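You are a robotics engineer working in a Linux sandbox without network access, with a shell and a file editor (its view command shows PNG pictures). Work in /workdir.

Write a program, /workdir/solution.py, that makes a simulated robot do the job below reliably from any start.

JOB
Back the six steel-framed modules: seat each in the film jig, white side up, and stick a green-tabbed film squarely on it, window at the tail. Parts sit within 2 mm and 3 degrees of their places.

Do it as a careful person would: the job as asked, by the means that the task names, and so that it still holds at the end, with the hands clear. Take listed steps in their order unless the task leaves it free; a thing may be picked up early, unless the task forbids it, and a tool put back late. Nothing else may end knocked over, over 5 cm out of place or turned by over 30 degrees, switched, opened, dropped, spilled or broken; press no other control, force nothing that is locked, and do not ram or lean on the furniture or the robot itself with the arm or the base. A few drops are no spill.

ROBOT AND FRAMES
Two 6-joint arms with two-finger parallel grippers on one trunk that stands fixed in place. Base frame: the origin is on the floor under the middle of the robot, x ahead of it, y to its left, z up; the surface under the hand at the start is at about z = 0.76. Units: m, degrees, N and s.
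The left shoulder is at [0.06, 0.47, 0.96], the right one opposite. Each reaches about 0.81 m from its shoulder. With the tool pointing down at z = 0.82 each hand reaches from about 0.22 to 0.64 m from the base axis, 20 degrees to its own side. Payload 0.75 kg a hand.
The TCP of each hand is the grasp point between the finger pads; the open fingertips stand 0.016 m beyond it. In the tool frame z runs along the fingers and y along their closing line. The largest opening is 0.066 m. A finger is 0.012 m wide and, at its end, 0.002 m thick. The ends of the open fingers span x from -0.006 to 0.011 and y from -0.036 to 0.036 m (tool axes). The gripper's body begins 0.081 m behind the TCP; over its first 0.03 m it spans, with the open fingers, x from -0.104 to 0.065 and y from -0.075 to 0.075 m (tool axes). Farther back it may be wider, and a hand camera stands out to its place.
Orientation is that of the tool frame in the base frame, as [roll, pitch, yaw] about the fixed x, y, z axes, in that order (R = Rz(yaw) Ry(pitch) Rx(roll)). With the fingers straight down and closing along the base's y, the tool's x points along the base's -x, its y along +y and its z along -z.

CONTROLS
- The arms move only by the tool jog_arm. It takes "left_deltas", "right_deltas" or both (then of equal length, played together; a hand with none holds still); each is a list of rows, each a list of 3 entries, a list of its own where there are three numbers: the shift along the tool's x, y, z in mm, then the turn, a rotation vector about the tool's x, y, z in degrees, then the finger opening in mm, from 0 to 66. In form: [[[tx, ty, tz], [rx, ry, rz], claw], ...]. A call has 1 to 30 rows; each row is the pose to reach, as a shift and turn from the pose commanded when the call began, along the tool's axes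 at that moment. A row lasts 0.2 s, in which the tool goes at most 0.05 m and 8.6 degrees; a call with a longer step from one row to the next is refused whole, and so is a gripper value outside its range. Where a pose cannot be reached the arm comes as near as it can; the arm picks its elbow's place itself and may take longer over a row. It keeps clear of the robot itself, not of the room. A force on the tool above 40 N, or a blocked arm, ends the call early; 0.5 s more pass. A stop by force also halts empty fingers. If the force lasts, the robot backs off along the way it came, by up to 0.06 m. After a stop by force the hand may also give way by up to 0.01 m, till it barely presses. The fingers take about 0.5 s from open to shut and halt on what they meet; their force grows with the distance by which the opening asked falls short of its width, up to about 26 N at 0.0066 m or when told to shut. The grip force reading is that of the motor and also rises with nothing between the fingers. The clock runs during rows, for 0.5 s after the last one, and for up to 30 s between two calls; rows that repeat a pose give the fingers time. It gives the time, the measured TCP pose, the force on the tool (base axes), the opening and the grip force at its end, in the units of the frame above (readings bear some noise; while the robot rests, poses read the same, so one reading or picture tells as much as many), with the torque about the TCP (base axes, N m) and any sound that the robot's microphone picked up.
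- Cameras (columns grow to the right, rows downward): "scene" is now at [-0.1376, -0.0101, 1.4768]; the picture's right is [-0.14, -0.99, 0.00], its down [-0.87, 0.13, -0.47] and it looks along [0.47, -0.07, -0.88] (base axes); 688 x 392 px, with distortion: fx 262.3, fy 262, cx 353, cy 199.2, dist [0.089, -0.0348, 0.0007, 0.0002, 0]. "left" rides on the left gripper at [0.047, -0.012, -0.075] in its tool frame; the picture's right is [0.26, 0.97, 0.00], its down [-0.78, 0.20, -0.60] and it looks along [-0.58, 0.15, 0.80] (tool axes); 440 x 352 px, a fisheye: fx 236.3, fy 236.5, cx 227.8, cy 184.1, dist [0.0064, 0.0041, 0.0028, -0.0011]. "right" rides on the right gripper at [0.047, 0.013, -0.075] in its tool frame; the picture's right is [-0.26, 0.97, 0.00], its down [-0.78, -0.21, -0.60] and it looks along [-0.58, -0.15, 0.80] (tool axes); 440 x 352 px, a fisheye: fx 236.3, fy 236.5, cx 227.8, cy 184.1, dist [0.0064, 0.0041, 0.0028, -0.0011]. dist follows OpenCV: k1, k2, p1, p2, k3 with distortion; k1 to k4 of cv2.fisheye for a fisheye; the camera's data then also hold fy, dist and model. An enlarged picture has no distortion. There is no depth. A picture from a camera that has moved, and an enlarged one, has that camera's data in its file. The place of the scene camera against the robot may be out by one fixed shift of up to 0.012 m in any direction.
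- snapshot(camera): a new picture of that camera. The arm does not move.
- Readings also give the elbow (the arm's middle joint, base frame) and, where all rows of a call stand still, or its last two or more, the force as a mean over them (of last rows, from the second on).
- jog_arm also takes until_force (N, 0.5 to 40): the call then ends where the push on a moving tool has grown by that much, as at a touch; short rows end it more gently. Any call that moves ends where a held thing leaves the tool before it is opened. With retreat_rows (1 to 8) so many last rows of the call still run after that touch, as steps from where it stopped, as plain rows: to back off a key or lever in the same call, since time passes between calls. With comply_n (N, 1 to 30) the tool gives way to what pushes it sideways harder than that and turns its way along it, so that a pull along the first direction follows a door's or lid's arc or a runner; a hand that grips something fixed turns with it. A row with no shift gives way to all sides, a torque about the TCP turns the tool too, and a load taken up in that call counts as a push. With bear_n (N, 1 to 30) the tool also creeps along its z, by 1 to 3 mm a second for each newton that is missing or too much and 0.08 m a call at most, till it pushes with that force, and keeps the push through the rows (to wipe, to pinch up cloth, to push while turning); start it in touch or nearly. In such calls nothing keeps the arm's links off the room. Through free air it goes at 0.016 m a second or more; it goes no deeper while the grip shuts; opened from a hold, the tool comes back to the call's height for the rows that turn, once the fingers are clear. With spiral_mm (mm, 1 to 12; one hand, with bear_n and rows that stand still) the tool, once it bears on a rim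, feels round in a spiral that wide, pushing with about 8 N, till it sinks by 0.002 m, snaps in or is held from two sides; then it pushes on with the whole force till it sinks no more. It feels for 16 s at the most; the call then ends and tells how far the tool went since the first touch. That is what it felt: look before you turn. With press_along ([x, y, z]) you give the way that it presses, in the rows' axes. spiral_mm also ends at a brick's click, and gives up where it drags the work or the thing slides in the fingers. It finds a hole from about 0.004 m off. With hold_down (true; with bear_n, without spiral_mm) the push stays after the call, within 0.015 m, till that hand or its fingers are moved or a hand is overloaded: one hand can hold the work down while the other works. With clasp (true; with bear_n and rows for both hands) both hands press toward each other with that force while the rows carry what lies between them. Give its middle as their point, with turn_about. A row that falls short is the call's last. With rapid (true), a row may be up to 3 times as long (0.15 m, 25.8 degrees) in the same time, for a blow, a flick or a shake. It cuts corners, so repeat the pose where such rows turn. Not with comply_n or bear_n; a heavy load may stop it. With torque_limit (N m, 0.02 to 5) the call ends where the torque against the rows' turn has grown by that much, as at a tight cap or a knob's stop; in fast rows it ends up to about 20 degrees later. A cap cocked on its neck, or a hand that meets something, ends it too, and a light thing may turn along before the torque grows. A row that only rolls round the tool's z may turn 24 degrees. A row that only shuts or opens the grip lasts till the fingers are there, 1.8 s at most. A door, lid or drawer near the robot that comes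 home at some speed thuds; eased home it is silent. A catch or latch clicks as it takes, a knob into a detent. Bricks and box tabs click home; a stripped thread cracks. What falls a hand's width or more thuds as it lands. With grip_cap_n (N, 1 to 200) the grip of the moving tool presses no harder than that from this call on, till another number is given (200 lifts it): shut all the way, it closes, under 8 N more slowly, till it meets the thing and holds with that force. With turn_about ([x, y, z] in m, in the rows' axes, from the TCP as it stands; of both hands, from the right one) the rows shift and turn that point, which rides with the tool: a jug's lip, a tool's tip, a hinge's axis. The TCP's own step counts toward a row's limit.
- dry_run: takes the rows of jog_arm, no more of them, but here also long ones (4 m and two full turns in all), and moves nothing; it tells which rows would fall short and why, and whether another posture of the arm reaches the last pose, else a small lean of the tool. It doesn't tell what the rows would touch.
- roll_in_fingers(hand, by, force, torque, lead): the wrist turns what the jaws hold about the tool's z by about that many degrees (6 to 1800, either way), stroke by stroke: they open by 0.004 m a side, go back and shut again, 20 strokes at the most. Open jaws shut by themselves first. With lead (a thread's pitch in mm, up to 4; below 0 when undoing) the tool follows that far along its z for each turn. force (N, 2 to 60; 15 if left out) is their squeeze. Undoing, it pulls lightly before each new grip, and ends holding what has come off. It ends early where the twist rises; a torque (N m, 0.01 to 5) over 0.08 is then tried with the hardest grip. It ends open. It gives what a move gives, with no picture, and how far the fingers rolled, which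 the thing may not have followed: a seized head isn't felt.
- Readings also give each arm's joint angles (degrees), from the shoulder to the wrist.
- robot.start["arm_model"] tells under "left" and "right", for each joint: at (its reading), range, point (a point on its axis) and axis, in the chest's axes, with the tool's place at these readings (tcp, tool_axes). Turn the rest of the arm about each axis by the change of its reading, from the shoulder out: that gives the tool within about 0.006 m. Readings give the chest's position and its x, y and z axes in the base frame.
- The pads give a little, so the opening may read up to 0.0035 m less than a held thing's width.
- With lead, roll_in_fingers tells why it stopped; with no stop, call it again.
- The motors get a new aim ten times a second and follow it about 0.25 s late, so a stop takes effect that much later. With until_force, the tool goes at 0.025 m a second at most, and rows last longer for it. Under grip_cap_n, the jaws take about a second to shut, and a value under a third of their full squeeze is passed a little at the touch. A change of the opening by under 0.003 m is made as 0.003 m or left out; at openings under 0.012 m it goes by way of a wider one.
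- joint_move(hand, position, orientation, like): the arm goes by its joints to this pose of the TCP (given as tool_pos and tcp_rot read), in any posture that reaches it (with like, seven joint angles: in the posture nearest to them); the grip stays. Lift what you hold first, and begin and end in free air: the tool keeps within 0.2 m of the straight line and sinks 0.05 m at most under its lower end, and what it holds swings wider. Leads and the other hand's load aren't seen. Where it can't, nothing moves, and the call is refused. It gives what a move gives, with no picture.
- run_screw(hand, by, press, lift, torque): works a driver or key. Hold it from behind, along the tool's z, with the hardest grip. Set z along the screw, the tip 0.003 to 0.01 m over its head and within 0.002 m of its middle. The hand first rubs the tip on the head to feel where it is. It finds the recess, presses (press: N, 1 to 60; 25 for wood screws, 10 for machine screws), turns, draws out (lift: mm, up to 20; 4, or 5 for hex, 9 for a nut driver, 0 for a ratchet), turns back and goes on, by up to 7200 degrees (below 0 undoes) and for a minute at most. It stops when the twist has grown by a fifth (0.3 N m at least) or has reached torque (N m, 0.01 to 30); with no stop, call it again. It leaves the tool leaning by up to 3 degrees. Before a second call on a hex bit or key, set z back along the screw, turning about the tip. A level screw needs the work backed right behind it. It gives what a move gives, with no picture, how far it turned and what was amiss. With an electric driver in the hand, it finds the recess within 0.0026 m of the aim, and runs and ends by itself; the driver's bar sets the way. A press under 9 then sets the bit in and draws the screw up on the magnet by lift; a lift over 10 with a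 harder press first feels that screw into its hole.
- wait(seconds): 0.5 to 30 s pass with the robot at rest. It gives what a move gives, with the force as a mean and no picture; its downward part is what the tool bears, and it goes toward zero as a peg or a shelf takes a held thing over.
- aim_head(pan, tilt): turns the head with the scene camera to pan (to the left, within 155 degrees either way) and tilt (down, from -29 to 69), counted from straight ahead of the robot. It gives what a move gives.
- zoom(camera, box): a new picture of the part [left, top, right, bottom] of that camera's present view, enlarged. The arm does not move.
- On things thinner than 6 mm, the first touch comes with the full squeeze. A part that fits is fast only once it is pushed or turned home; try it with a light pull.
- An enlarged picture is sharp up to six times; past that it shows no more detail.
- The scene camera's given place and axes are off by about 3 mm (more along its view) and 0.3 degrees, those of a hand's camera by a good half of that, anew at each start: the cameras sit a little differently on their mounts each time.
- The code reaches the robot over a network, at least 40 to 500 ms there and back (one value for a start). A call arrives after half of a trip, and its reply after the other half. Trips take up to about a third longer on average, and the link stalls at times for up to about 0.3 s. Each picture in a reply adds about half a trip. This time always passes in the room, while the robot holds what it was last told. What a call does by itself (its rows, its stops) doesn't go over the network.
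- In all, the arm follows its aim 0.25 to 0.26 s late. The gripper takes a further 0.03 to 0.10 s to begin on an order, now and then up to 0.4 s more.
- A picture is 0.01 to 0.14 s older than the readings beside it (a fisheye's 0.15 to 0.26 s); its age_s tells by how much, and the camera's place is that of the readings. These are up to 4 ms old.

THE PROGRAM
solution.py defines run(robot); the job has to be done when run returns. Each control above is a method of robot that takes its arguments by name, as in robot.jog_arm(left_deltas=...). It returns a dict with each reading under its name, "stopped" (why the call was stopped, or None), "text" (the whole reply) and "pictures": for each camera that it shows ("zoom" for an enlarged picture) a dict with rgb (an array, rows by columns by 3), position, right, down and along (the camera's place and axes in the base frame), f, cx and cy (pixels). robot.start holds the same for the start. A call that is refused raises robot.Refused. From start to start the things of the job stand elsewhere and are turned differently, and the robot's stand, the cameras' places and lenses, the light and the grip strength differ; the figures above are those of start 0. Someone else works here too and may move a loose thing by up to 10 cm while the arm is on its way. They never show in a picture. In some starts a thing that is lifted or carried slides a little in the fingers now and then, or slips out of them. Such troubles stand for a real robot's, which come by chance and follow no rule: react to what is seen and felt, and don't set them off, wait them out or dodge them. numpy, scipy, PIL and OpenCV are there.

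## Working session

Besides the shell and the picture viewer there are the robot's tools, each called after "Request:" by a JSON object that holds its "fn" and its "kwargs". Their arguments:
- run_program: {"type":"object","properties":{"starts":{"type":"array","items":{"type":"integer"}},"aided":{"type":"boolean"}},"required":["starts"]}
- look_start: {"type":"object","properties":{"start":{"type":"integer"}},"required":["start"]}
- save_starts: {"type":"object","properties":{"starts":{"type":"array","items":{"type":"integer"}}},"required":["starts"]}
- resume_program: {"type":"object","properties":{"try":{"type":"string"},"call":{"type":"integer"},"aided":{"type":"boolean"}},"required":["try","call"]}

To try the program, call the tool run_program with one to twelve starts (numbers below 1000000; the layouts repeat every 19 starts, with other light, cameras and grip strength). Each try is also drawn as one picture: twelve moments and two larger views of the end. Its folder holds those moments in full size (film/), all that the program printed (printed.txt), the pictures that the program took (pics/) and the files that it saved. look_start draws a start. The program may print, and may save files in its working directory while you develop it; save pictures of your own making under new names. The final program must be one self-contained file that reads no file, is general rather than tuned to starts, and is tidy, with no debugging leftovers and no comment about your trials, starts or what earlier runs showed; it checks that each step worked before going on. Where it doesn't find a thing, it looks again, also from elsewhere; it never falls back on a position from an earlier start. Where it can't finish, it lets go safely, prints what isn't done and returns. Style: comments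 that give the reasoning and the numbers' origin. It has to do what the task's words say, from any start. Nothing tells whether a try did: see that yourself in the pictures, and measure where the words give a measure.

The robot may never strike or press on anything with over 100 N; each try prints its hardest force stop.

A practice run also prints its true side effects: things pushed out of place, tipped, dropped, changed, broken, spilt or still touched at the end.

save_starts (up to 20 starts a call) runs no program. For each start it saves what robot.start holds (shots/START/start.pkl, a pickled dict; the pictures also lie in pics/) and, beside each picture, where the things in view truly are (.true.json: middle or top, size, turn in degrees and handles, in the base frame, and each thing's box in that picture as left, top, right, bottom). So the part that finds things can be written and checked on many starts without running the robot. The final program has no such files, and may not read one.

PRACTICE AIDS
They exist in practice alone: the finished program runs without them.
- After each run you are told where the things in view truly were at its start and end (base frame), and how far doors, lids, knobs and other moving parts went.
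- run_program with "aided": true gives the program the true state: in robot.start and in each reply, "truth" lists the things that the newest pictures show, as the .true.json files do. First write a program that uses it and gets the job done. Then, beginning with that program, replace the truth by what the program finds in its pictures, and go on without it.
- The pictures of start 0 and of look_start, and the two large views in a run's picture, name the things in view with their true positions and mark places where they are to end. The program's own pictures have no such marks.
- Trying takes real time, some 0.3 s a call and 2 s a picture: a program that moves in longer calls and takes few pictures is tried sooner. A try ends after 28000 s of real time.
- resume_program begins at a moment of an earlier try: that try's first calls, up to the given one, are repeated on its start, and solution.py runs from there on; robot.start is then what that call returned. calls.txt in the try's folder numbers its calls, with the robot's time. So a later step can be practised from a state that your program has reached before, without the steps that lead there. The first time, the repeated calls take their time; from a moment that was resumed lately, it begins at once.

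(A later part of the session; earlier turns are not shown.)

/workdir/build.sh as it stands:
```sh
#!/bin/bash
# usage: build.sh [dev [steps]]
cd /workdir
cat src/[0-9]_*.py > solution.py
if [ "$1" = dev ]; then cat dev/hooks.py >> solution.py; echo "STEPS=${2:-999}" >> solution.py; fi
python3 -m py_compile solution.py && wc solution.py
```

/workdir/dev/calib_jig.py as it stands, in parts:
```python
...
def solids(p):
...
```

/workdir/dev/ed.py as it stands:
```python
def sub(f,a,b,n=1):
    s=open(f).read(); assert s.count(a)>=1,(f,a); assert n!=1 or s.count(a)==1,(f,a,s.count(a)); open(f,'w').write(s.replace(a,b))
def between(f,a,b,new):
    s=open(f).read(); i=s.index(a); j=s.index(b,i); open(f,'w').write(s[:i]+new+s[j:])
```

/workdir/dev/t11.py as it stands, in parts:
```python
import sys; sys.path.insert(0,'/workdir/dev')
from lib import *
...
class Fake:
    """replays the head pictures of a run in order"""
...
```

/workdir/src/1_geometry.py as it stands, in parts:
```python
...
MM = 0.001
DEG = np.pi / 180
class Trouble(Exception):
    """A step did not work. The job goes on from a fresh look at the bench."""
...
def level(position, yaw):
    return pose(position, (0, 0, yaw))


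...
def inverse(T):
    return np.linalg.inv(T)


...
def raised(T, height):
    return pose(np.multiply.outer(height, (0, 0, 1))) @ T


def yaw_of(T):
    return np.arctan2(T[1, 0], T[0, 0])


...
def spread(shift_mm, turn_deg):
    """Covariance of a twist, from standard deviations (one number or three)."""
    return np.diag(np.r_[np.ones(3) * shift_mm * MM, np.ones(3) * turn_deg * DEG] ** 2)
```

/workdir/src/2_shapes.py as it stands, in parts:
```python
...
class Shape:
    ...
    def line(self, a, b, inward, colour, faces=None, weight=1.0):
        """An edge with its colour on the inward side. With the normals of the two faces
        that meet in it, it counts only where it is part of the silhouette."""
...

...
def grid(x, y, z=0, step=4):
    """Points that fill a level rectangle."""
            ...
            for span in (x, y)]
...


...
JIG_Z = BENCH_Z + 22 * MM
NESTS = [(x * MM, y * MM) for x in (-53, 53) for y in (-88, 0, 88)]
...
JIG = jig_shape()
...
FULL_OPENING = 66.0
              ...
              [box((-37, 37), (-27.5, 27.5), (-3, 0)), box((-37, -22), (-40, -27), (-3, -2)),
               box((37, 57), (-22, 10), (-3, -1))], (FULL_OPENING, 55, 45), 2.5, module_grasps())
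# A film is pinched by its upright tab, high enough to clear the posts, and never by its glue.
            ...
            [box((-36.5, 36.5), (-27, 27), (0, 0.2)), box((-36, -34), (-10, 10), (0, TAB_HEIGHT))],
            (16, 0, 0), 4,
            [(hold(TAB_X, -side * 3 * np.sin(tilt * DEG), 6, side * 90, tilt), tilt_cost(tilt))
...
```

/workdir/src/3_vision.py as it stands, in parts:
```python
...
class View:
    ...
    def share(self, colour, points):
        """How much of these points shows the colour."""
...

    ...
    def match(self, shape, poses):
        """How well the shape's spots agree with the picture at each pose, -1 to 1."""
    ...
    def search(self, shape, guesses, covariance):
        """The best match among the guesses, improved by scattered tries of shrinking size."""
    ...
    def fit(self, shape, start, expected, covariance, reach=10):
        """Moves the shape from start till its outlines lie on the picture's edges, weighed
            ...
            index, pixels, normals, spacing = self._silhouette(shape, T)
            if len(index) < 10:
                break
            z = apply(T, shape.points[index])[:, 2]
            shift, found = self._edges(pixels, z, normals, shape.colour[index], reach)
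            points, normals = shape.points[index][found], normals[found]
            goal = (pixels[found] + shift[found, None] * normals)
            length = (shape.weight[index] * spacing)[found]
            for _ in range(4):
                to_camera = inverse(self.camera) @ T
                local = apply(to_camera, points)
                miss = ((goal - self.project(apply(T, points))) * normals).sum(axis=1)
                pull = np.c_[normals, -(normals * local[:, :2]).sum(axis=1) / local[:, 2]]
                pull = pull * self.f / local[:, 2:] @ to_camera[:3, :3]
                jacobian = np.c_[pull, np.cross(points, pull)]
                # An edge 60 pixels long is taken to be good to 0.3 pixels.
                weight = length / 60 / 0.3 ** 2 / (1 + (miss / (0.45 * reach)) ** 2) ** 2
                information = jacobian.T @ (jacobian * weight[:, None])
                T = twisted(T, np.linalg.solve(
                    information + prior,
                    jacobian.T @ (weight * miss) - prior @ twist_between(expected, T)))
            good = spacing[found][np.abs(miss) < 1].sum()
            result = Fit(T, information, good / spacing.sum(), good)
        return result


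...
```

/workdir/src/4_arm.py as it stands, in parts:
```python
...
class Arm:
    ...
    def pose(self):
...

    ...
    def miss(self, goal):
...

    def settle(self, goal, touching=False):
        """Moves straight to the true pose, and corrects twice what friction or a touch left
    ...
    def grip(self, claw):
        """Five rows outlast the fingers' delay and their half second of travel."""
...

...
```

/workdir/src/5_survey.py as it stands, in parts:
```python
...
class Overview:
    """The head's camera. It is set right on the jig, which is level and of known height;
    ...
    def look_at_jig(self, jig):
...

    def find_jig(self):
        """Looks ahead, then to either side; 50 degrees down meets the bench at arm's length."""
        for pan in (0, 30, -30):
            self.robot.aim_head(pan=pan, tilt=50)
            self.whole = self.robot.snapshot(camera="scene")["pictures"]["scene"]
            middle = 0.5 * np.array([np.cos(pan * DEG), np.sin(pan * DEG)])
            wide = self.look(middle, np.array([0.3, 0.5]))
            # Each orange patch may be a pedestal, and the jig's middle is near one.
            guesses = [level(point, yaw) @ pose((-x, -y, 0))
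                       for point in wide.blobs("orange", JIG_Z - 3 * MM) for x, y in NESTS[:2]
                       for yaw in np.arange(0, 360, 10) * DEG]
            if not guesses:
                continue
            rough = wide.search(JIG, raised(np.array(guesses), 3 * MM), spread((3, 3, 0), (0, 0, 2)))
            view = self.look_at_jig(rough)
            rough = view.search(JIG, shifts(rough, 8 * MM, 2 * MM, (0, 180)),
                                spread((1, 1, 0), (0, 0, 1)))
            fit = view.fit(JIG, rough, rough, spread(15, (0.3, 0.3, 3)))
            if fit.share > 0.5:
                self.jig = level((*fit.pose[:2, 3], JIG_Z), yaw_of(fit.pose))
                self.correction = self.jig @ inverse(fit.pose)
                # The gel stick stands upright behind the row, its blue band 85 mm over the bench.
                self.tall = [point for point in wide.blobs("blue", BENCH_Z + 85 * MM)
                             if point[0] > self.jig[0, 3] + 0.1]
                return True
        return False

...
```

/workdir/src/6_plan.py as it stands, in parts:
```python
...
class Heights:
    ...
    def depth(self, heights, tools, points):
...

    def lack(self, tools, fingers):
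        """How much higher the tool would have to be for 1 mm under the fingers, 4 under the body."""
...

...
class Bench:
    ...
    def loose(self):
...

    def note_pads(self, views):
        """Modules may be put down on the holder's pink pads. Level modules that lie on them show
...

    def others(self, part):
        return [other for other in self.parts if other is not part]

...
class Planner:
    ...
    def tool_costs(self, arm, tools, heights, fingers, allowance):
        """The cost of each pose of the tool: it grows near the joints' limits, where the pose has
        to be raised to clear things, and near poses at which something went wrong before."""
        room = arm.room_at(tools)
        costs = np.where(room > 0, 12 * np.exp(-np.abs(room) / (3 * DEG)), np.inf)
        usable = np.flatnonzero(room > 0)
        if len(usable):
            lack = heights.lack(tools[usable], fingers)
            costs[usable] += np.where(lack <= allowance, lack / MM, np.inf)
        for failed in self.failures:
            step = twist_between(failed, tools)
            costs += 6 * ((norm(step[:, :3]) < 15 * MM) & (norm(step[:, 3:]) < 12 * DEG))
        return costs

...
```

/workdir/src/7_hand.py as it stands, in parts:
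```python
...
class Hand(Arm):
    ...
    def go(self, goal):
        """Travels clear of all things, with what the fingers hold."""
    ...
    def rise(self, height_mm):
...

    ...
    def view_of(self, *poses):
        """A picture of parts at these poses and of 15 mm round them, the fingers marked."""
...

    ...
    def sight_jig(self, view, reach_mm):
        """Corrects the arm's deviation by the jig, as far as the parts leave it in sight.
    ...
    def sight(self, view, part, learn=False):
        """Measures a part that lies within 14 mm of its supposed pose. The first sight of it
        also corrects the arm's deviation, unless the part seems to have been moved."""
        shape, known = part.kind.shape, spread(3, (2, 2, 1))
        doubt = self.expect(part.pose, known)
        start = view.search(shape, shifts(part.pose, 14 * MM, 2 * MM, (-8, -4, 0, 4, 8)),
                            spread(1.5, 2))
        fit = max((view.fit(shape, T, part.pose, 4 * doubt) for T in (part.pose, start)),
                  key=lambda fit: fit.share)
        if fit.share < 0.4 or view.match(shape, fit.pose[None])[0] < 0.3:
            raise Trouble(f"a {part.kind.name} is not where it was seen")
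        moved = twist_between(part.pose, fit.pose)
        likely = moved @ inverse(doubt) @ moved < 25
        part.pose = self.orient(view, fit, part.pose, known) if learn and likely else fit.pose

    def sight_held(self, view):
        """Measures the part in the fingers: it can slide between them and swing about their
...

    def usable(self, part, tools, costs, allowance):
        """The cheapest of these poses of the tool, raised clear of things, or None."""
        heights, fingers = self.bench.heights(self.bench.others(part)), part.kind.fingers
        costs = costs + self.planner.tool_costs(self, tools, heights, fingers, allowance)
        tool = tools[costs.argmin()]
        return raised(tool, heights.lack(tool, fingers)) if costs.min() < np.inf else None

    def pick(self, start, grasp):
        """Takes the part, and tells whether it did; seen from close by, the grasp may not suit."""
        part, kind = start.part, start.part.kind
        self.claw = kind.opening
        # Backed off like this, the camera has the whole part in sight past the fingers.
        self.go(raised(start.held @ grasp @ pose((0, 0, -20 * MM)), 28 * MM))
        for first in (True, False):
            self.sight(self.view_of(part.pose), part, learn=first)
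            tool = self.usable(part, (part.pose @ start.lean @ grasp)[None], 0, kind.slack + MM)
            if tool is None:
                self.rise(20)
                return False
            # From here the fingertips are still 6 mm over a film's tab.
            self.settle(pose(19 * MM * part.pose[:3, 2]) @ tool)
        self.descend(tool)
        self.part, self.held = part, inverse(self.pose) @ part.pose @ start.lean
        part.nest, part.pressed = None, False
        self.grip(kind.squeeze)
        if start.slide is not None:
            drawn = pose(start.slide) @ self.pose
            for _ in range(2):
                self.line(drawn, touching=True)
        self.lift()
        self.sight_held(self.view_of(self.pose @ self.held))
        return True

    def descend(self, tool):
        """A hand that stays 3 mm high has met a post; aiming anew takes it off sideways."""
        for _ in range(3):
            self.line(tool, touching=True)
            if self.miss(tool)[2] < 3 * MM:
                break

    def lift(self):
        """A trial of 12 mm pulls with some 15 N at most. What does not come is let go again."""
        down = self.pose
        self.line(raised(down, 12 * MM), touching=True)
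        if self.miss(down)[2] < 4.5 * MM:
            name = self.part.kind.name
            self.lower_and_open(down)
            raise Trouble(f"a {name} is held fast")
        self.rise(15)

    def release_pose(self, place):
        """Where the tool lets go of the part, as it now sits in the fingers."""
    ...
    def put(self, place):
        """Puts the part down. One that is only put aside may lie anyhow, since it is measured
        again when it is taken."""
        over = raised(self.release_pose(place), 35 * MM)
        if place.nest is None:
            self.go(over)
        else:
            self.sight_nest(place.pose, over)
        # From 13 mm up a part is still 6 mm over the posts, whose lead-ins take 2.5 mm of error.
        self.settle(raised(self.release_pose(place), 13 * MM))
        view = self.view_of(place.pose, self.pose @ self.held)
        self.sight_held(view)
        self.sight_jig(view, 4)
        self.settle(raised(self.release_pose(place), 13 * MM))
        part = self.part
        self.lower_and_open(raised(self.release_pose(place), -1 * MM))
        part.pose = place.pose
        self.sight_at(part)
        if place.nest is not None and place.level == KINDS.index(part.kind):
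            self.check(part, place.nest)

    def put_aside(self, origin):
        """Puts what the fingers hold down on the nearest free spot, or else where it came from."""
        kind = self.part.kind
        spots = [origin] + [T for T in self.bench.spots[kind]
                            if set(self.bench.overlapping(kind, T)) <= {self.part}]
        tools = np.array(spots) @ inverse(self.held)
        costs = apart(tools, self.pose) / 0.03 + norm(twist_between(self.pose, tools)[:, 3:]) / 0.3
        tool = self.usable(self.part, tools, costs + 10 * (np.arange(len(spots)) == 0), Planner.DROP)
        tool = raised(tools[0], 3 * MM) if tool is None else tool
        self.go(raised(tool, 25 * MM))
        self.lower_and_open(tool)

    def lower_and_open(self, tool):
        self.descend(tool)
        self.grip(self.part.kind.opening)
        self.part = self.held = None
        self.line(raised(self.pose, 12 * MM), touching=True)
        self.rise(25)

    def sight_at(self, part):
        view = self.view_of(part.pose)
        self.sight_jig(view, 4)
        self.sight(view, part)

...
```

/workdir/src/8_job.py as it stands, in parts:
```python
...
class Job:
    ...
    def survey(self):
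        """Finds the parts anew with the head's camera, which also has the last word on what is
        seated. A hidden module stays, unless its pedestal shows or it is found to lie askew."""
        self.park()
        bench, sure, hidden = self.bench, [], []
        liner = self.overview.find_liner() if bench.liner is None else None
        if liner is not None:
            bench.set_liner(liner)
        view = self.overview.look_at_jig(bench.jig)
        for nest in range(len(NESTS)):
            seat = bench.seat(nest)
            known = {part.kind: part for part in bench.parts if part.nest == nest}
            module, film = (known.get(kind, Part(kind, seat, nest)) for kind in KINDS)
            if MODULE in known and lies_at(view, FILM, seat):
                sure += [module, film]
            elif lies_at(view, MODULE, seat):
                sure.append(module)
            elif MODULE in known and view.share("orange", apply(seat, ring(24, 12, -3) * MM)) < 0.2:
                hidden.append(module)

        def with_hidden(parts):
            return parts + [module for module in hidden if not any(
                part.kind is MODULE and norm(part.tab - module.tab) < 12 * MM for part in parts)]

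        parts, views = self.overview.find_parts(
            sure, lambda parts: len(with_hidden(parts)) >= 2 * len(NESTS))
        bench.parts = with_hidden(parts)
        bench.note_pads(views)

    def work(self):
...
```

```bash
cd /workdir && python3 - <<'E'
import sys; sys.path.insert(0,'dev')
from ed import *
between('src/5_survey.py','            # Each orange patch may be','            if not guesses','''            # Any orange point may be the middle of the first pedestal, at any turn of the jig.
            points = np.array(grid((-300, 300), (-500, 500), JIG_Z / MM, 8)) * MM + (*middle, 0)
            points = points[wide.share("orange", points[:, None]) > 0.9]
''')
between('src/5_survey.py','            if not guesses','            view = self.look_at_jig(rough)','''            if not len(points):
                continue
            guesses = np.concatenate([level(points, yaw * DEG) for yaw in range(0, 360, 10)])
            rough = wide.search(JIG, guesses @ inverse(pose((*NESTS[0], 0))),
                                spread((3, 3, 0), (0, 0, 2)))
''')
sub('src/7_hand.py',"view.match(shape, fit.pose[None])[0] < 0.3","view.match(shape, fit.pose[None])[0] < 0.2")
# descend / put
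between('src/7_hand.py','    def descend(self, tool):','    def lift','''    def descend(self, tool):
        """Tells whether the hand got down. Friction may stop it short once, a post does twice."""
        for _ in range(2):
            self.line(tool, touching=True)
            if self.miss(tool)[2] < 3 * MM:
                return True
        return False

''')
between('src/7_hand.py',"        # From 13 mm up a part is still","        part.pose = place.pose\n",'''        for _ in range(4):
            # From 13 mm up a part is still 6 mm over the posts, whose lead-ins take 2.5 mm
            # of error. If it lands on one all the same, the hand goes back up and aims anew.
            self.settle(raised(self.release_pose(place), 13 * MM))
            view = self.view_of(place.pose, self.pose @ self.held)
            self.sight_held(view)
            self.sight_jig(view, 4)
            self.settle(raised(self.release_pose(place), 13 * MM))
            if self.descend(raised(self.release_pose(place), -1 * MM)) or place.nest is None:
                break
        part = self.let_go()
''')
between('src/7_hand.py',"    def lower_and_open(self, tool):","    def sight_at",'''    def let_go(self):
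        part = self.part
        self.grip(part.kind.opening)
        self.part = self.held = None
        self.line(raised(self.pose, 12 * MM), touching=True)
        self.rise(25)
        return part

''')
sub('src/7_hand.py','''        self.go(raised(tool, 25 * MM))
        self.lower_and_open(tool)
''','''        self.go(raised(tool, 25 * MM))
        self.descend(tool)
        self.let_go()
''')
sub('src/7_hand.py','''            name = self.part.kind.name
            self.lower_and_open(down)
            raise Trouble(f"a {name} is held fast")
''','''            self.descend(down)
            raise Trouble(f"a {self.let_go().kind.name} is held fast")
''')
between('src/7_hand.py','    def usable(self','    def pick','''    def usable(self, part, tools, costs, allowance, share=1.0):
        """The cheapest of these poses of the tool, raised by a share of what it lacks, or None."""
        heights, fingers = self.bench.heights(self.bench.others(part)), part.kind.fingers
        costs = costs + self.planner.tool_costs(self, tools, heights, fingers, allowance)
        tool = tools[costs.argmin()]
        return raised(tool, share * heights.lack(tool, fingers)) if costs.min() < np.inf else None

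''')
sub('src/7_hand.py','''            tool = self.usable(part, (part.pose @ start.lean @ grasp)[None], 0, kind.slack + MM)
''','''            # The fingertips had better rest lightly on what is in the way than grip too high.
            tool = self.usable(part, (part.pose @ start.lean @ grasp)[None], 0, kind.slack + MM, 0.5)
''')
sub('src/2_shapes.py',"(FULL_OPENING, 55, 45), 2.5,","(FULL_OPENING, 55, 45), 5,")
sub('src/2_shapes.py',"(16, 0, 0), 4,","(16, 0, 0), 6,")
sub('src/6_plan.py','''    def others(self, part):''','''    def rest_parts(self, eye):
        """The head's camera at this point is unsure of depth. So a loose part that seems to be
        sunk into something is moved toward it till it lies on top."""
        heights = self.heights([part for part in self.parts if part.nest is not None])
        for part in self.loose():
            way = eye - part.pose[:3, 3]
            poses = pose(np.outer(np.arange(0, 15, 0.5) * MM, way / way[2])) @ part.pose
            face = np.array(grid((-33, 33), (-23, 23), part.kind.solids[0][0, 2] / MM, 6)) * MM
            part.pose = poses[np.argmax(heights.depth(heights.fine, poses, face) < MM)]

    def others(self, part):''')
sub('src/8_job.py','''        bench.note_pads(views)
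''','''        bench.rest_parts(view.camera[:3, 3])
        bench.note_pads(views)
''')
E
cat > /tmp/a.py <<'E'
import sys,time; sys.path.insert(0,'/workdir/dev')
from t11 import *
for run in sorted(glob.glob('runs/02[678]*')):
    f=Fake(run[5:]); o=Overview(f); R=[]
    old=o.look_at_jig; o.look_at_jig=lambda j:(R.append(j),old(j))[1]
    t=time.process_time()
    try: ok=o.find_jig()
    except Exception as e: ok=repr(e)[:30]
    print(run,ok,R[0][:2,3]*1000,'%.1f'%(yaw_of(R[0])/DEG),None if o.jig is None else o.jig[:2,3]*1000,'%.1fs'%(time.process_time()-t))
E
python3 /tmp/a.py
```

```text
runs/026_start0 True [414.26 -55.75] 0.0 [413.97 -56.01] 0.5s
runs/026_start3 True [351.49  57.88] -0.1 [353.74  57.75] 0.4s
runs/027_start12 True [559.73   6.8 ] 0.1 [562.95   6.2 ] 0.4s
runs/027_start15 True [458.97  -7.7 ] -0.1 [465.04  -8.4 ] 0.4s
runs/027_start2 True [560.93 -54.25] -0.2 [564.76 -55.21] 0.4s
runs/027_start7 True [506.62  99.58] 0.2 [506.31  99.23] 0.5s
runs/028_start20 True [405.08 -97.24] -0.1 [406.8  -98.18] 0.5s
runs/028_start21 True [556.61 -49.52] 0.0 [560.36 -51.27] 0.5s
runs/028_start26 True [513.37 102.36] 0.2 [519.22 102.65] 0.4s
runs/028_start30 True [449.51  98.54] 0.1 [454.6   98.77] 0.4s
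runs/028_start31 True [554.18  -1.05] 0.1 [558.87  -1.87] 0.4s
runs/028_start35 True [ 451.46 -103.62] 0.3 [ 461.75 -105.41] 0.4s
```

```bash
cd /workdir && python3 - <<'E'
import sys; sys.path.insert(0,'dev')
from ed import *
sub('src/6_plan.py',"costs[usable] += np.where(lack <= allowance, lack / MM, np.inf)","costs[usable] += np.where(lack <= allowance, self.HOP * lack / max(allowance, MM), np.inf)")
E
python3 dev/t3.py 0,0 12 ; ./build.sh dev
```

```text
12 12 12 hops 18 11s m>5L40x12 m>4~20L45x8+4r4 m>2L0x5 m>sL10x2 m>1L34x11 m1>0R34x11 m>sL0x5 m>1L34x11 m1>3R40x12 f>1bR27+2 f>5L34 m>sL10x2 m>1L34x11 f>2R45 f>4~8R45r3 f>0R0 [0,-60 c3]f>3R34 [55,-22 c2]f>1R10
 1973 11702 97784 solution.py
```

Request:
{"fn": "run_program", "kwargs": {"starts": [21,39,41,42,43,44,46,47,48,51]}}

```text
start 21: the program ran to its end; ended at 1360 s after 1198 calls; force stops 0; side effects: none; picture: runs/029_start21/film.png
truly, at the start (base frame, m): steel-framed module middle [0.513, 0.331, 0.779], turned -5.0 degrees; green-tabbed film middle [0.524, -0.259, 0.784], turned 0.0 degrees; steel-framed module middle [0.51, 0.247, 0.779], turned -4.0 degrees; green-tabbed film middle [0.524, -0.322, 0.784], turned 0.0 degrees; steel-framed module middle [0.509, 0.164, 0.779], turned 1.0 degrees; green-tabbed film middle [0.509, -0.47, 0.769], turned -46.0 degrees; steel-framed module middle [0.619, 0.34, 0.779], turned 179.0 degrees; green-tabbed film middle [0.612, -0.259, 0.784], turned 0.0 degrees; steel-framed module middle [0.617, 0.257, 0.779], turned 175.0 degrees; green-tabbed film middle [0.612, -0.322, 0.784], turned 0.0 degrees; steel-framed module middle [0.615, 0.173, 0.779], turned 178.0 degrees; green-tabbed film middle [0.611, -0.44, 0.779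], turned -91.0 degrees; module holder middle [0.564, 0.252, 0.768], turned -92.0 degrees
truly, at the end (base frame, m): steel-framed module middle [0.624, -0.056, 0.784], turned 0.0 degrees; green-tabbed film middle [0.508, -0.049, 0.795], turned 0.0 degrees; steel-framed module middle [0.518, -0.144, 0.784], turned 0.0 degrees; green-tabbed film middle [0.614, 0.038, 0.795], turned 0.0 degrees; steel-framed module middle [0.624, 0.032, 0.784], turned 0.0 degrees; green-tabbed film middle [0.507, 0.039, 0.795], turned 0.0 degrees; steel-framed module middle [0.624, -0.144, 0.784], turned 0.0 degrees; green-tabbed film middle [0.613, -0.049, 0.795], turned 0.0 degrees; steel-framed module middle [0.518, -0.056, 0.784], turned 0.0 degrees; green-tabbed film middle [0.613, -0.136, 0.795], turned 0.0 degrees; steel-framed module middle [0.518, 0.032, 0.784], turned 0.0 degrees; green-tabbed film middle [0.509, -0.138, 0.795], turned 0.0 degrees; spent liner middle [0.6, 0.541, 0.761], its own corners [[0.676, 0.424, 0.762], [0.692, 0.645, 0.763], [0.524, 0.657, 0.76], [0.508, 0.436, 0.765]], 100% lying open; spent liner middle [0.609, 0.529, 0.761], its own corners [[0.608, 0.389, 0.763], [0.744, 0.565, 0.762], [0.611, 0.667, 0.77], [0.475, 0.492, 0.76]], 100% lying open; module holder middle [0.564, 0.252, 0.768], turned -92.0 degrees; spent liner middle [0.625, 0.515, 0.76], its own corners [[0.664, 0.381, 0.76], [0.743, 0.588, 0.761], [0.586, 0.649, 0.761], [0.507, 0.441, 0.76]], 100% lying open
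truly, parts that move: tweezer leaf turns from 5 (shut) to 0 (open) degrees: 5 at the start, 5 to 5 on the way, 5 at the end
the module in nest 1 does not seem to be seated; looking again
the module in nest 2 does not seem to be seated; looking again
the module in nest 2 does not seem to be seated; looking again
the film in nest 5 does not seem to be seated; looking again
the film in nest 4 does not seem to be seated; looking again
the film in nest 4 does not seem to be seated; looking again
the film in nest 6 does not seem to be seated; looking again
All six modules are seated and backed.

start 39: the program ran to its end; ended at 1088 s after 754 calls; force stops 0; side effects: none; picture: runs/029_start39/film.png
truly, at the start (base frame, m): steel-framed module middle [0.346, 0.277, 0.779], turned -4.0 degrees; green-tabbed film middle [0.362, -0.287, 0.784], turned -106.0 degrees; steel-framed module middle [0.346, 0.193, 0.779], turned -2.0 degrees; green-tabbed film middle [0.374, -0.372, 0.784], turned 0.0 degrees; steel-framed module middle [0.346, 0.11, 0.779], turned 2.0 degrees; green-tabbed film middle [0.315, -0.488, 0.783], turned 10.0 degrees; steel-framed module middle [0.453, 0.289, 0.779], turned -180.0 degrees; green-tabbed film middle [0.462, -0.309, 0.784], turned 0.0 degrees; steel-framed module middle [0.452, 0.205, 0.779], turned 176.0 degrees; green-tabbed film middle [0.462, -0.372, 0.784], turned 0.0 degrees; steel-framed module middle [0.452, 0.121, 0.779], turned 179.0 degrees; green-tabbed film middle [0.462, -0.435, 0.784], turned 0.0 degrees; module holder middle [0.399, 0.199, 0.768], turned -90.0 degrees; gel pick-up stick middle [0.582, 0.055, 0.822], turned 90.0 degrees; tweezer leaf middle [0.582, -0.078, 0.767],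 turned to 5.0 degrees (shut 5.0, open 0.0); fresh backing film middle [0.561, 0.135, 0.761], turned 88.0 degrees
truly, at the end (base frame, m): steel-framed module middle [0.368, -0.018, 0.784], turned -1.0 degrees; green-tabbed film middle [0.359, -0.189, 0.795], turned 0.0 degrees; steel-framed module middle [0.474, -0.194, 0.784], turned 1.0 degrees; green-tabbed film middle [0.358, -0.101, 0.795], turned 0.0 degrees; steel-framed module middle [0.368, -0.106, 0.784], turned 0.0 degrees; green-tabbed film middle [0.465, -0.012, 0.795], turned 1.0 degrees; steel-framed module middle [0.475, -0.018, 0.784], turned 0.0 degrees; green-tabbed film middle [0.463, -0.1, 0.795], turned 0.0 degrees; steel-framed module middle [0.368, -0.194, 0.784], turned 0.0 degrees; green-tabbed film middle [0.465, -0.189, 0.795], turned 0.0 degrees; steel-framed module middle [0.474, -0.106, 0.784], turned 0.0 degrees; green-tabbed film middle [0.359, -0.011, 0.795], turned 0.0 degrees; spent liner middle [0.45, 0.491, 0.761], its own corners [[0.526, 0.374, 0.762], [0.542, 0.595, 0.763], [0.374, 0.607, 0.76], [0.358, 0.386, 0.765]], 100% lying open; spent liner middle [0.459, 0.479, 0.761], its own corners [[0.458, 0.339, 0.763], [0.594, 0.515, 0.762], [0.461, 0.617, 0.77], [0.325, 0.442, 0.76]], 100% lying open; spent liner middle [0.475, 0.465, 0.76], its own corners [[0.514, 0.331, 0.76], [0.593, 0.538, 0.761], [0.436, 0.599, 0.761], [0.357, 0.391, 0.76]], 100% lying open; module holder middle [0.399, 0.199, 0.768], turned -90.0 degrees
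truly, parts that move: tweezer leaf turns from 5 (shut) to 0 (open) degrees: 5 at the start, 5 to 5 on the way, 5 at the end
the module in nest 2 does not seem to be seated; looking again
All six modules are seated and backed.

start 41: the program ran to its end; ended at 744 s after 582 calls; force stops 0; side effects: none; picture: runs/029_start41/film.png
truly, at the start (base frame, m): steel-framed module middle [0.295, 0.414, 0.779], turned -2.0 degrees; green-tabbed film middle [0.274, -0.124, 0.783], turned -169.0 degrees; steel-framed module middle [0.298, 0.331, 0.779], turned 0.0 degrees; green-tabbed film middle [0.287, -0.258, 0.784], turned -12.0 degrees; steel-framed module middle [0.3, 0.248, 0.779], turned 4.0 degrees; green-tabbed film middle [0.277, -0.345, 0.783], turned 175.0 degrees; steel-framed module middle [0.401, 0.43, 0.779], turned -178.0 degrees; green-tabbed film middle [0.412, -0.159, 0.784], turned 0.0 degrees; steel-framed module middle [0.404, 0.347, 0.779], turned 178.0 degrees; green-tabbed film middle [0.412, -0.222, 0.784], turned 0.0 degrees; steel-framed module middle [0.406, 0.262, 0.779], turned -179.0 degrees; green-tabbed film middle [0.4, -0.33, 0.782], turned 5.0 degrees; gel pick-up stick middle [0.532, 0.205, 0.822], turned 90.0 degrees; fresh backing film middle [0.514, 0.357, 0.761], turned 88.0 degrees; fresh backing film middle [0.511, 0.285, 0.761], turned 88.0 degrees; module holder middle [0.351, 0.339, 0.768], turned -88.0 degrees
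truly, at the end (base frame, m): steel-framed module middle [0.424, 0.132, 0.784], turned 0.0 degrees; green-tabbed film middle [0.415, 0.137, 0.795], turned 1.0 degrees; steel-framed module middle [0.318, 0.132, 0.784], turned 0.0 degrees; green-tabbed film middle [0.307, -0.038, 0.795], turned 1.0 degrees; steel-framed module middle [0.318, 0.044, 0.784], turned 0.0 degrees; green-tabbed film middle [0.308, 0.137, 0.795], turned 0.0 degrees; steel-framed module middle [0.318, -0.044, 0.784], turned 0.0 degrees; green-tabbed film middle [0.415, -0.038, 0.795], turned 0.0 degrees; steel-framed module middle [0.424, -0.044, 0.784], turned 0.0 degrees; green-tabbed film middle [0.308, 0.05, 0.795], turned 0.0 degrees; steel-framed module middle [0.424, 0.044, 0.784], turned 0.0 degrees; green-tabbed film middle [0.415, 0.05, 0.795], turned 0.0 degrees; module holder middle [0.351, 0.339, 0.768], turned -88.0 degrees; spent liner middle [0.425, 0.615, 0.76], its own corners [[0.464, 0.481, 0.76], [0.543, 0.688, 0.761], [0.386, 0.749, 0.761], [0.307, 0.541, 0.76]], 100% lying open; spent liner middle [0.409, 0.629, 0.761], its own corners [[0.408, 0.489, 0.763], [0.544, 0.665, 0.762], [0.411, 0.767, 0.77], [0.275, 0.592, 0.76]], 100% lying open; spent liner middle [0.4, 0.641, 0.761], its own corners [[0.476, 0.524, 0.762], [0.492, 0.745, 0.763], [0.324, 0.757, 0.76], [0.308, 0.536, 0.765]], 100% lying open
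truly, parts that move: tweezer leaf turns from 5 (shut) to 0 (open) degrees: 5 at the start, 5 to 5 on the way, 5 at the end
All six modules are seated and backed.

start 42: the program ran to its end; ended at 941 s after 684 calls; force stops 0; side effects: none; picture: runs/029_start42/film.png
truly, at the start (base frame, m): steel-framed module middle [0.404, 0.363, 0.779], turned -6.0 degrees; green-tabbed film middle [0.389, -0.163, 0.784], turned 95.0 degrees; steel-framed module middle [0.4, 0.28, 0.779], turned -5.0 degrees; green-tabbed film middle [0.424, -0.272, 0.784], turned 0.0 degrees; steel-framed module middle [0.397, 0.197, 0.779], turned 0.0 degrees; green-tabbed film middle [0.368, -0.392, 0.783], turned -26.0 degrees; steel-framed module middle [0.511, 0.371, 0.779], turned 178.0 degrees; green-tabbed film middle [0.512, -0.209, 0.784], turned 0.0 degrees; steel-framed module middle [0.507, 0.288, 0.779], turned 174.0 degrees; green-tabbed film middle [0.512, -0.272, 0.784], turned 0.0 degrees; steel-framed module middle [0.503, 0.204, 0.779], turned 177.0 degrees; green-tabbed film middle [0.49, -0.378, 0.783], turned 27.0 degrees; module holder middle [0.454, 0.284, 0.768], turned -93.0 degrees; gel pick-up stick middle [0.632, 0.155, 0.822], turned 90.0 degrees; fresh backing film middle [0.611, 0.235, 0.761], turned 88.0 degrees; picker stand middle [0.632, 0.155, 0.777], turned 90.0 degrees
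truly, at the end (base frame, m): steel-framed module middle [0.418, -0.006, 0.784], turned 0.0 degrees; green-tabbed film middle [0.407, 0.087, 0.795], turned 0.0 degrees; steel-framed module middle [0.418, 0.082, 0.784], turned 0.0 degrees; green-tabbed film middle [0.407, -0.001, 0.795], turned 0.0 degrees; steel-framed module middle [0.524, -0.006, 0.784], turned 0.0 degrees; green-tabbed film middle [0.409, -0.087, 0.795], turned 0.0 degrees; steel-framed module middle [0.525, -0.094, 0.784], turned 1.0 degrees; green-tabbed film middle [0.514, 0.088, 0.795], turned 0.0 degrees; steel-framed module middle [0.524, 0.082, 0.784], turned 0.0 degrees; green-tabbed film middle [0.514, 0.001, 0.795], turned 0.0 degrees; steel-framed module middle [0.418, -0.094, 0.784], turned 0.0 degrees; green-tabbed film middle [0.513, -0.088, 0.795], turned 0.0 degrees; module holder middle [0.454, 0.284, 0.768], turned -93.0 degrees; spent liner middle [0.5, 0.591, 0.761], its own corners [[0.576, 0.474, 0.762], [0.592, 0.695, 0.763], [0.424, 0.707, 0.76], [0.408, 0.486, 0.765]], 100% lying open; spent liner middle [0.509, 0.579, 0.761], its own corners [[0.508, 0.439, 0.763], [0.644, 0.615, 0.762], [0.511, 0.717, 0.77], [0.375, 0.542, 0.76]], 100% lying open; spent liner middle [0.525, 0.565, 0.76], its own corners [[0.564, 0.431, 0.76], [0.643, 0.638, 0.761], [0.486, 0.699, 0.761], [0.407, 0.491, 0.76]], 100% lying open
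truly, parts that move: tweezer leaf turns from 5 (shut) to 0 (open) degrees: 5 at the start, 5 to 5 on the way, 5 at the end
the film in nest 6 does not seem to be seated; looking again
the film in nest 1 does not seem to be seated; looking again
All six modules are seated and backed.

start 43: the program ran to its end; ended at 1197 s after 736 calls; force stops 0; side effects: none; picture: runs/029_start43/film.png
truly, at the start (base frame, m): steel-framed module middle [0.392, 0.32, 0.779], turned 0.0 degrees; green-tabbed film middle [0.424, -0.259, 0.784], turned 0.0 degrees; steel-framed module middle [0.398, 0.236, 0.779], turned 2.0 degrees; green-tabbed film middle [0.424, -0.322, 0.784], turned 0.0 degrees; steel-framed module middle [0.404, 0.153, 0.779], turned 6.0 degrees; green-tabbed film middle [0.424, -0.385, 0.784], turned 0.0 degrees; steel-framed module middle [0.498, 0.339, 0.779], turned -176.0 degrees; green-tabbed film middle [0.572, -0.197, 0.783], turned 132.0 degrees; steel-framed module middle [0.503, 0.256, 0.779], turned -180.0 degrees; green-tabbed film middle [0.512, -0.322, 0.784], turned 0.0 degrees; steel-framed module middle [0.508, 0.172, 0.779], turned -177.0 degrees; green-tabbed film middle [0.512, -0.385, 0.784], turned 0.0 degrees; module holder middle [0.451, 0.246, 0.768], turned -86.0 degrees; gel pick-up stick middle [0.632, 0.105, 0.822], turned 90.0 degrees; fresh backing film middle [0.611, 0.185, 0.761], turned 88.0 degrees; picker stand middle [0.632, 0.105, 0.777], turned 90.0 degrees
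truly, at the end (base frame, m): steel-framed module middle [0.418, 0.032, 0.784], turned 0.0 degrees; green-tabbed film middle [0.407, -0.05, 0.795], turned 1.0 degrees; steel-framed module middle [0.418, -0.144, 0.784], turned 0.0 degrees; green-tabbed film middle [0.515, 0.037, 0.795], turned 0.0 degrees; steel-framed module middle [0.418, -0.056, 0.784], turned 0.0 degrees; green-tabbed film middle [0.407, 0.038, 0.795], turned 0.0 degrees; steel-framed module middle [0.525, 0.032, 0.784], turned 1.0 degrees; green-tabbed film middle [0.409, -0.137, 0.795], turned 0.0 degrees; steel-framed module middle [0.524, -0.144, 0.784], turned 0.0 degrees; green-tabbed film middle [0.513, -0.05, 0.795], turned 0.0 degrees; steel-framed module middle [0.524, -0.056, 0.784], turned 0.0 degrees; green-tabbed film middle [0.514, -0.138, 0.795], turned 0.0 degrees; spent liner middle [0.5, 0.541, 0.761], its own corners [[0.576, 0.424, 0.762], [0.592, 0.645, 0.763], [0.424, 0.657, 0.76], [0.408, 0.436, 0.765]], 100% lying open; spent liner middle [0.509, 0.529, 0.761], its own corners [[0.508, 0.389, 0.763], [0.644, 0.565, 0.762], [0.511, 0.667, 0.77], [0.375, 0.492, 0.76]], 100% lying open; spent liner middle [0.525, 0.515, 0.76], its own corners [[0.564, 0.381, 0.76], [0.643, 0.588, 0.761], [0.486, 0.649, 0.761], [0.407, 0.441, 0.76]], 100% lying open; module holder middle [0.451, 0.246, 0.768], turned -86.0 degrees
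truly, parts that move: tweezer leaf turns from 5 (shut) to 0 (open) degrees: 5 at the start, 5 to 5 on the way, 5 at the end
the film in nest 1 does not seem to be seated; looking again
All six modules are seated and backed.

start 44: the program ran to its end; ended at 1163 s after 907 calls; force stops 0; side effects: none; picture: runs/029_start44/film.png
truly, at the start (base frame, m): steel-framed module middle [0.411, 0.323, 0.779], turned -5.0 degrees; green-tabbed film middle [0.424, -0.259, 0.784], turned 0.0 degrees; steel-framed module middle [0.408, 0.24, 0.779], turned -4.0 degrees; green-tabbed film middle [0.424, -0.322, 0.784], turned 0.0 degrees; steel-framed module middle [0.407, 0.156, 0.779], turned 1.0 degrees; green-tabbed film middle [0.386, -0.45, 0.783], turned 88.0 degrees; steel-framed module middle [0.517, 0.333, 0.779], turned 179.0 degrees; green-tabbed film middle [0.512, -0.259, 0.784], turned 0.0 degrees; steel-framed module middle [0.515, 0.25, 0.779], turned 175.0 degrees; green-tabbed film middle [0.512, -0.322, 0.784], turned 0.0 degrees; steel-framed module middle [0.513, 0.165, 0.779], turned 178.0 degrees; green-tabbed film middle [0.575, -0.442, 0.783], turned -37.0 degrees; module holder middle [0.462, 0.245, 0.768], turned -92.0 degrees; gel pick-up stick middle [0.632, 0.105, 0.822], turned 90.0 degrees; fresh backing film middle [0.611, 0.185, 0.761], turned 88.0 degrees
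truly, at the end (base frame, m): steel-framed module middle [0.418, 0.032, 0.784], turned 0.0 degrees; green-tabbed film middle [0.408, -0.051, 0.795], turned 0.0 degrees; steel-framed module middle [0.418, -0.144, 0.784], turned 0.0 degrees; green-tabbed film middle [0.407, -0.139, 0.795], turned 0.0 degrees; steel-framed module middle [0.524, 0.032, 0.784], turned 0.0 degrees; green-tabbed film middle [0.408, 0.038, 0.795], turned 0.0 degrees; steel-framed module middle [0.524, -0.144, 0.784], turned 0.0 degrees; green-tabbed film middle [0.514, 0.038, 0.795], turned 1.0 degrees; steel-framed module middle [0.418, -0.056, 0.784], turned 0.0 degrees; green-tabbed film middle [0.513, -0.139, 0.795], turned 0.0 degrees; steel-framed module middle [0.524, -0.056, 0.784], turned 0.0 degrees; green-tabbed film middle [0.515, -0.05, 0.795], turned 0.0 degrees; spent liner middle [0.5, 0.541, 0.761], its own corners [[0.576, 0.424, 0.762], [0.592, 0.645, 0.763], [0.424, 0.657, 0.76], [0.408, 0.436, 0.765]], 100% lying open; spent liner middle [0.509, 0.529, 0.761], its own corners [[0.508, 0.389, 0.763], [0.644, 0.565, 0.762], [0.511, 0.667, 0.77], [0.375, 0.492, 0.76]], 100% lying open; spent liner middle [0.525, 0.515, 0.76], its own corners [[0.564, 0.381, 0.76], [0.643, 0.588, 0.761], [0.486, 0.649, 0.761], [0.407, 0.441, 0.76]], 100% lying open; module holder middle [0.462, 0.245, 0.768], turned -92.0 degrees
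truly, parts that move: tweezer leaf turns from 5 (shut) to 0 (open) degrees: 5 at the start, 5 to 5 on the way, 5 at the end
the module in nest 2 does not seem to be seated; looking again
stopped in row 12 (left hand): the held thing left the tool; the commanded pose is now the measured one; looking again
the film in nest 4 does not seem to be seated; looking again
the film in nest 4 does not seem to be seated; looking again
All six modules are seated and backed.

start 46: the program ran to its end; ended at 793 s after 598 calls; force stops 0; side effects: none; picture: runs/029_start46/film.png
truly, at the start (base frame, m): steel-framed module middle [0.36, 0.415, 0.779], turned -5.0 degrees; green-tabbed film middle [0.358, -0.13, 0.784], turned -76.0 degrees; steel-framed module middle [0.358, 0.331, 0.779], turned -3.0 degrees; green-tabbed film middle [0.374, -0.222, 0.784], turned 0.0 degrees; steel-framed module middle [0.357, 0.248, 0.779], turned 1.0 degrees; green-tabbed film middle [0.363, -0.34, 0.783], turned 116.0 degrees; steel-framed module middle [0.466, 0.426, 0.779], turned 179.0 degrees; green-tabbed film middle [0.48, -0.116, 0.784], turned 15.0 degrees; steel-framed module middle [0.465, 0.342, 0.779], turned 176.0 degrees; green-tabbed film middle [0.492, -0.236, 0.784], turned 0.0 degrees; steel-framed module middle [0.463, 0.258, 0.779], turned 178.0 degrees; green-tabbed film middle [0.511, -0.326, 0.783], turned -163.0 degrees; module holder middle [0.412, 0.337, 0.768], turned -91.0 degrees; gel pick-up stick middle [0.582, 0.205, 0.822], turned 90.0 degrees; fresh backing film middle [0.561, 0.285, 0.761], turned 88.0 degrees; picker stand middle [0.582, 0.205, 0.777], turned 90.0 degrees
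truly, at the end (base frame, m): steel-framed module middle [0.368, 0.132, 0.784], turned 0.0 degrees; green-tabbed film middle [0.357, 0.05, 0.795], turned 1.0 degrees; steel-framed module middle [0.368, 0.044, 0.784], turned 0.0 degrees; green-tabbed film middle [0.357, -0.038, 0.795], turned 0.0 degrees; steel-framed module middle [0.474, -0.044, 0.784], turned 0.0 degrees; green-tabbed film middle [0.357, 0.138, 0.795], turned 0.0 degrees; steel-framed module middle [0.369, -0.044, 0.784], turned 0.0 degrees; green-tabbed film middle [0.464, 0.138, 0.795], turned -1.0 degrees; steel-framed module middle [0.474, 0.044, 0.784], turned 0.0 degrees; green-tabbed film middle [0.464, 0.049, 0.795], turned 0.0 degrees; steel-framed module middle [0.474, 0.132, 0.784], turned 0.0 degrees; green-tabbed film middle [0.465, -0.038, 0.795], turned 0.0 degrees; module holder middle [0.412, 0.337, 0.768], turned -91.0 degrees; spent liner middle [0.459, 0.629, 0.761], its own corners [[0.458, 0.49, 0.763], [0.594, 0.665, 0.762], [0.46, 0.767, 0.77], [0.325, 0.592, 0.76]], 100% lying open; spent liner middle [0.475, 0.615, 0.76], its own corners [[0.513, 0.481, 0.76], [0.593, 0.689, 0.761], [0.436, 0.749, 0.761], [0.357, 0.542, 0.76]], 100% lying open; spent liner middle [0.45, 0.641, 0.761], its own corners [[0.526, 0.524, 0.762], [0.542, 0.745, 0.763], [0.374, 0.758, 0.76], [0.358, 0.536, 0.765]], 100% lying open
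truly, parts that move: tweezer leaf turns from 5 (shut) to 0 (open) degrees: 5 at the start, 5 to 5 on the way, 5 at the end
All six modules are seated and backed.

start 47: the program ran to its end; ended at 1146 s after 765 calls; force stops 0; side effects: none; picture: runs/029_start47/film.png
truly, at the start (base frame, m): steel-framed module middle [0.4, 0.326, 0.779], turned -5.0 degrees; green-tabbed film middle [0.408, -0.205, 0.784], turned -172.0 degrees; steel-framed module middle [0.397, 0.242, 0.779], turned -4.0 degrees; green-tabbed film middle [0.367, -0.306, 0.783], turned 171.0 degrees; steel-framed module middle [0.394, 0.159, 0.779], turned 0.0 degrees; green-tabbed film middle [0.365, -0.401, 0.783], turned -154.0 degrees; steel-framed module middle [0.506, 0.335, 0.779], turned 179.0 degrees; green-tabbed film middle [0.512, -0.259, 0.784], turned 0.0 degrees; steel-framed module middle [0.504, 0.252, 0.779], turned 175.0 degrees; green-tabbed film middle [0.512, -0.322, 0.784], turned 0.0 degrees; steel-framed module middle [0.501, 0.167, 0.779], turned 177.0 degrees; green-tabbed film middle [0.521, -0.421, 0.784], turned 94.0 degrees; module holder middle [0.45, 0.247, 0.768], turned -92.0 degrees; gel pick-up stick middle [0.632, 0.105, 0.822], turned 90.0 degrees; fresh backing film middle [0.611, 0.185, 0.761], turned 88.0 degrees; picker stand middle [0.632, 0.105, 0.777], turned 90.0 degrees
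truly, at the end (base frame, m): steel-framed module middle [0.418, 0.032, 0.784], turned 1.0 degrees; green-tabbed film middle [0.409, -0.051, 0.795], turned 0.0 degrees; steel-framed module middle [0.418, -0.144, 0.784], turned 0.0 degrees; green-tabbed film middle [0.409, 0.037, 0.795], turned 1.0 degrees; steel-framed module middle [0.418, -0.056, 0.784], turned 0.0 degrees; green-tabbed film middle [0.408, -0.138, 0.795], turned 0.0 degrees; steel-framed module middle [0.524, 0.032, 0.784], turned 0.0 degrees; green-tabbed film middle [0.515, -0.05, 0.795], turned 1.0 degrees; steel-framed module middle [0.524, -0.144, 0.784], turned 0.0 degrees; green-tabbed film middle [0.515, 0.037, 0.795], turned 0.0 degrees; steel-framed module middle [0.524, -0.056, 0.784], turned 1.0 degrees; green-tabbed film middle [0.514, -0.138, 0.795], turned 0.0 degrees; spent liner middle [0.5, 0.541, 0.761], its own corners [[0.576, 0.424, 0.762], [0.592, 0.645, 0.763], [0.424, 0.657, 0.76], [0.408, 0.436, 0.765]], 100% lying open; spent liner middle [0.509, 0.529, 0.761], its own corners [[0.508, 0.389, 0.763], [0.644, 0.565, 0.762], [0.511, 0.667, 0.77], [0.375, 0.492, 0.76]], 100% lying open; spent liner middle [0.525, 0.515, 0.76], its own corners [[0.564, 0.381, 0.76], [0.643, 0.588, 0.761], [0.486, 0.649, 0.761], [0.407, 0.441, 0.76]], 100% lying open; module holder middle [0.45, 0.247, 0.768], turned -92.0 degrees
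truly, parts that move: tweezer leaf turns from 5 (shut) to 0 (open) degrees: 5 at the start, 5 to 5 on the way, 5 at the end
the module in nest 3 does not seem to be seated; looking again
All six modules are seated and backed.

start 48: the program ran to its end; ended at 1086 s after 894 calls; force stops 0; side effects: none; picture: runs/029_start48/film.png
truly, at the start (base frame, m): steel-framed module middle [0.402, 0.363, 0.779], turned -1.0 degrees; green-tabbed film middle [0.376, -0.182, 0.783], turned -84.0 degrees; steel-framed module middle [0.405, 0.279, 0.779], turned 0.0 degrees; green-tabbed film middle [0.424, -0.272, 0.784], turned 0.0 degrees; steel-framed module middle [0.409, 0.196, 0.779], turned 5.0 degrees; green-tabbed film middle [0.366, -0.356, 0.783], turned 171.0 degrees; steel-framed module middle [0.508, 0.379, 0.779], turned -177.0 degrees; green-tabbed film middle [0.506, -0.17, 0.784], turned 161.0 degrees; steel-framed module middle [0.511, 0.296, 0.779], turned 179.0 degrees; green-tabbed film middle [0.54, -0.255, 0.784], turned -3.0 degrees; steel-framed module middle [0.514, 0.212, 0.779], turned -178.0 degrees; green-tabbed film middle [0.477, -0.389, 0.78], turned -45.0 degrees; module holder middle [0.458, 0.287, 0.768], turned -88.0 degrees; gel pick-up stick middle [0.632, 0.155, 0.822], turned 90.0 degrees; fresh backing film middle [0.611, 0.235, 0.761], turned 88.0 degrees; tweezer leaf middle [0.632, 0.022, 0.767], turned to 5.0 degrees (shut 5.0, open 0.0)
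truly, at the end (base frame, m): steel-framed module middle [0.418, 0.082, 0.784], turned 0.0 degrees; green-tabbed film middle [0.376, -0.182, 0.783], turned -85.0 degrees; steel-framed module middle [0.418, -0.006, 0.784], turned 0.0 degrees; green-tabbed film middle [0.409, -0.087, 0.795], turned 0.0 degrees; steel-framed module middle [0.524, -0.006, 0.784], turned 0.0 degrees; green-tabbed film middle [0.364, -0.358, 0.783], turned 174.0 degrees; steel-framed module middle [0.524, -0.094, 0.784], turned 0.0 degrees; green-tabbed film middle [0.407, 0.001, 0.795], turned 0.0 degrees; steel-framed module middle [0.418, -0.094, 0.784], turned 0.0 degrees; green-tabbed film middle [0.535, -0.256, 0.784], turned -3.0 degrees; steel-framed module middle [0.524, 0.082, 0.784], turned 0.0 degrees; green-tabbed film middle [0.514, -0.001, 0.795], turned 0.0 degrees; module holder middle [0.458, 0.287, 0.768], turned -88.0 degrees; spent liner middle [0.5, 0.591, 0.761], its own corners [[0.576, 0.474, 0.762], [0.592, 0.695, 0.763], [0.424, 0.708, 0.76], [0.408, 0.486, 0.765]], 100% lying open; spent liner middle [0.509, 0.579, 0.761], its own corners [[0.508, 0.44, 0.763], [0.644, 0.615, 0.762], [0.51, 0.717, 0.77], [0.375, 0.542, 0.76]], 100% lying open; spent liner middle [0.525, 0.565, 0.76], its own corners [[0.563, 0.431, 0.76], [0.643, 0.639, 0.761], [0.486, 0.699, 0.761], [0.407, 0.492, 0.76]], 100% lying open
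truly, parts that move: tweezer leaf turns from 5 (shut) to 0 (open) degrees: 5 at the start, 5 to 5 on the way, 5 at the end
stopped in row 6 (left hand): the held thing left the tool; the commanded pose is now the measured one; looking again
a film is held fast; looking again
a film is held fast; looking again
a film is held fast; looking again
a film is held fast; looking again
a film is held fast; looking again
a film is held fast; looking again
a film is held fast; looking again
a film is held fast; looking again
a film is held fast; looking again
a film is held fast; looking again
a film is held fast; looking again
Not done: nest 3 has no film, nest 4 has no film, nest 6 has no film

start 51: the program ran to its end; ended at 785 s after 615 calls; force stops 0; side effects: none; picture: runs/029_start51/film.png
truly, at the start (base frame, m): steel-framed module middle [0.413, 0.481, 0.779], turned -4.0 degrees; green-tabbed film middle [0.368, -0.072, 0.783], turned 2.0 degrees; steel-framed module middle [0.412, 0.397, 0.779], turned -3.0 degrees; green-tabbed film middle [0.424, -0.172, 0.784], turned 0.0 degrees; steel-framed module middle [0.411, 0.314, 0.779], turned 2.0 degrees; green-tabbed film middle [0.391, -0.258, 0.784], turned 26.0 degrees; steel-framed module middle [0.52, 0.492, 0.779], turned 180.0 degrees; green-tabbed film middle [0.51, -0.099, 0.784], turned 174.0 degrees; steel-framed module middle [0.519, 0.408, 0.779], turned 176.0 degrees; green-tabbed film middle [0.512, -0.172, 0.784], turned 0.0 degrees; steel-framed module middle [0.517, 0.324, 0.779], turned 179.0 degrees; green-tabbed film middle [0.538, -0.27, 0.784], turned -101.0 degrees; module holder middle [0.466, 0.403, 0.768], turned -91.0 degrees; gel pick-up stick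 middle [0.632, 0.255, 0.822], turned 90.0 degrees; fresh backing film middle [0.611, 0.335, 0.761], turned 88.0 degrees; fresh backing film middle [0.614, 0.407, 0.761], turned 88.0 degrees
truly, at the end (base frame, m): steel-framed module middle [0.418, 0.182, 0.784], turned 0.0 degrees; green-tabbed film middle [0.408, 0.189, 0.795], turned 0.0 degrees; steel-framed module middle [0.418, 0.094, 0.784], turned 0.0 degrees; green-tabbed film middle [0.409, 0.012, 0.795], turned 0.0 degrees; steel-framed module middle [0.524, 0.006, 0.784], turned 0.0 degrees; green-tabbed film middle [0.513, 0.099, 0.795], turned 0.0 degrees; steel-framed module middle [0.418, 0.006, 0.784], turned 0.0 degrees; green-tabbed film middle [0.514, 0.189, 0.795], turned 0.0 degrees; steel-framed module middle [0.524, 0.182, 0.784], turned 0.0 degrees; green-tabbed film middle [0.407, 0.099, 0.795], turned 0.0 degrees; steel-framed module middle [0.523, 0.094, 0.784], turned 0.0 degrees; green-tabbed film middle [0.515, 0.011, 0.795], turned 0.0 degrees; module holder middle [0.466, 0.403, 0.768], turned -91.0 degrees; spent liner middle [0.509, 0.679, 0.761], its own corners [[0.508, 0.54, 0.763], [0.644, 0.715, 0.762], [0.51, 0.817, 0.77], [0.375, 0.642, 0.76]], 100% lying open; spent liner middle [0.525, 0.665, 0.76], its own corners [[0.563, 0.531, 0.76], [0.643, 0.739, 0.761], [0.486, 0.799, 0.761], [0.407, 0.592, 0.76]], 100% lying open; spent liner middle [0.5, 0.691, 0.761], its own corners [[0.576, 0.574, 0.762], [0.592, 0.795, 0.763], [0.424, 0.808, 0.76], [0.408, 0.586, 0.765]], 100% lying open
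truly, parts that move: tweezer leaf turns from 5 (shut) to 0 (open) degrees: 5 at the start, 5 to 5 on the way, 5 at the end
the module in nest 5 does not seem to be seated; looking again
All six modules are seated and backed.
```

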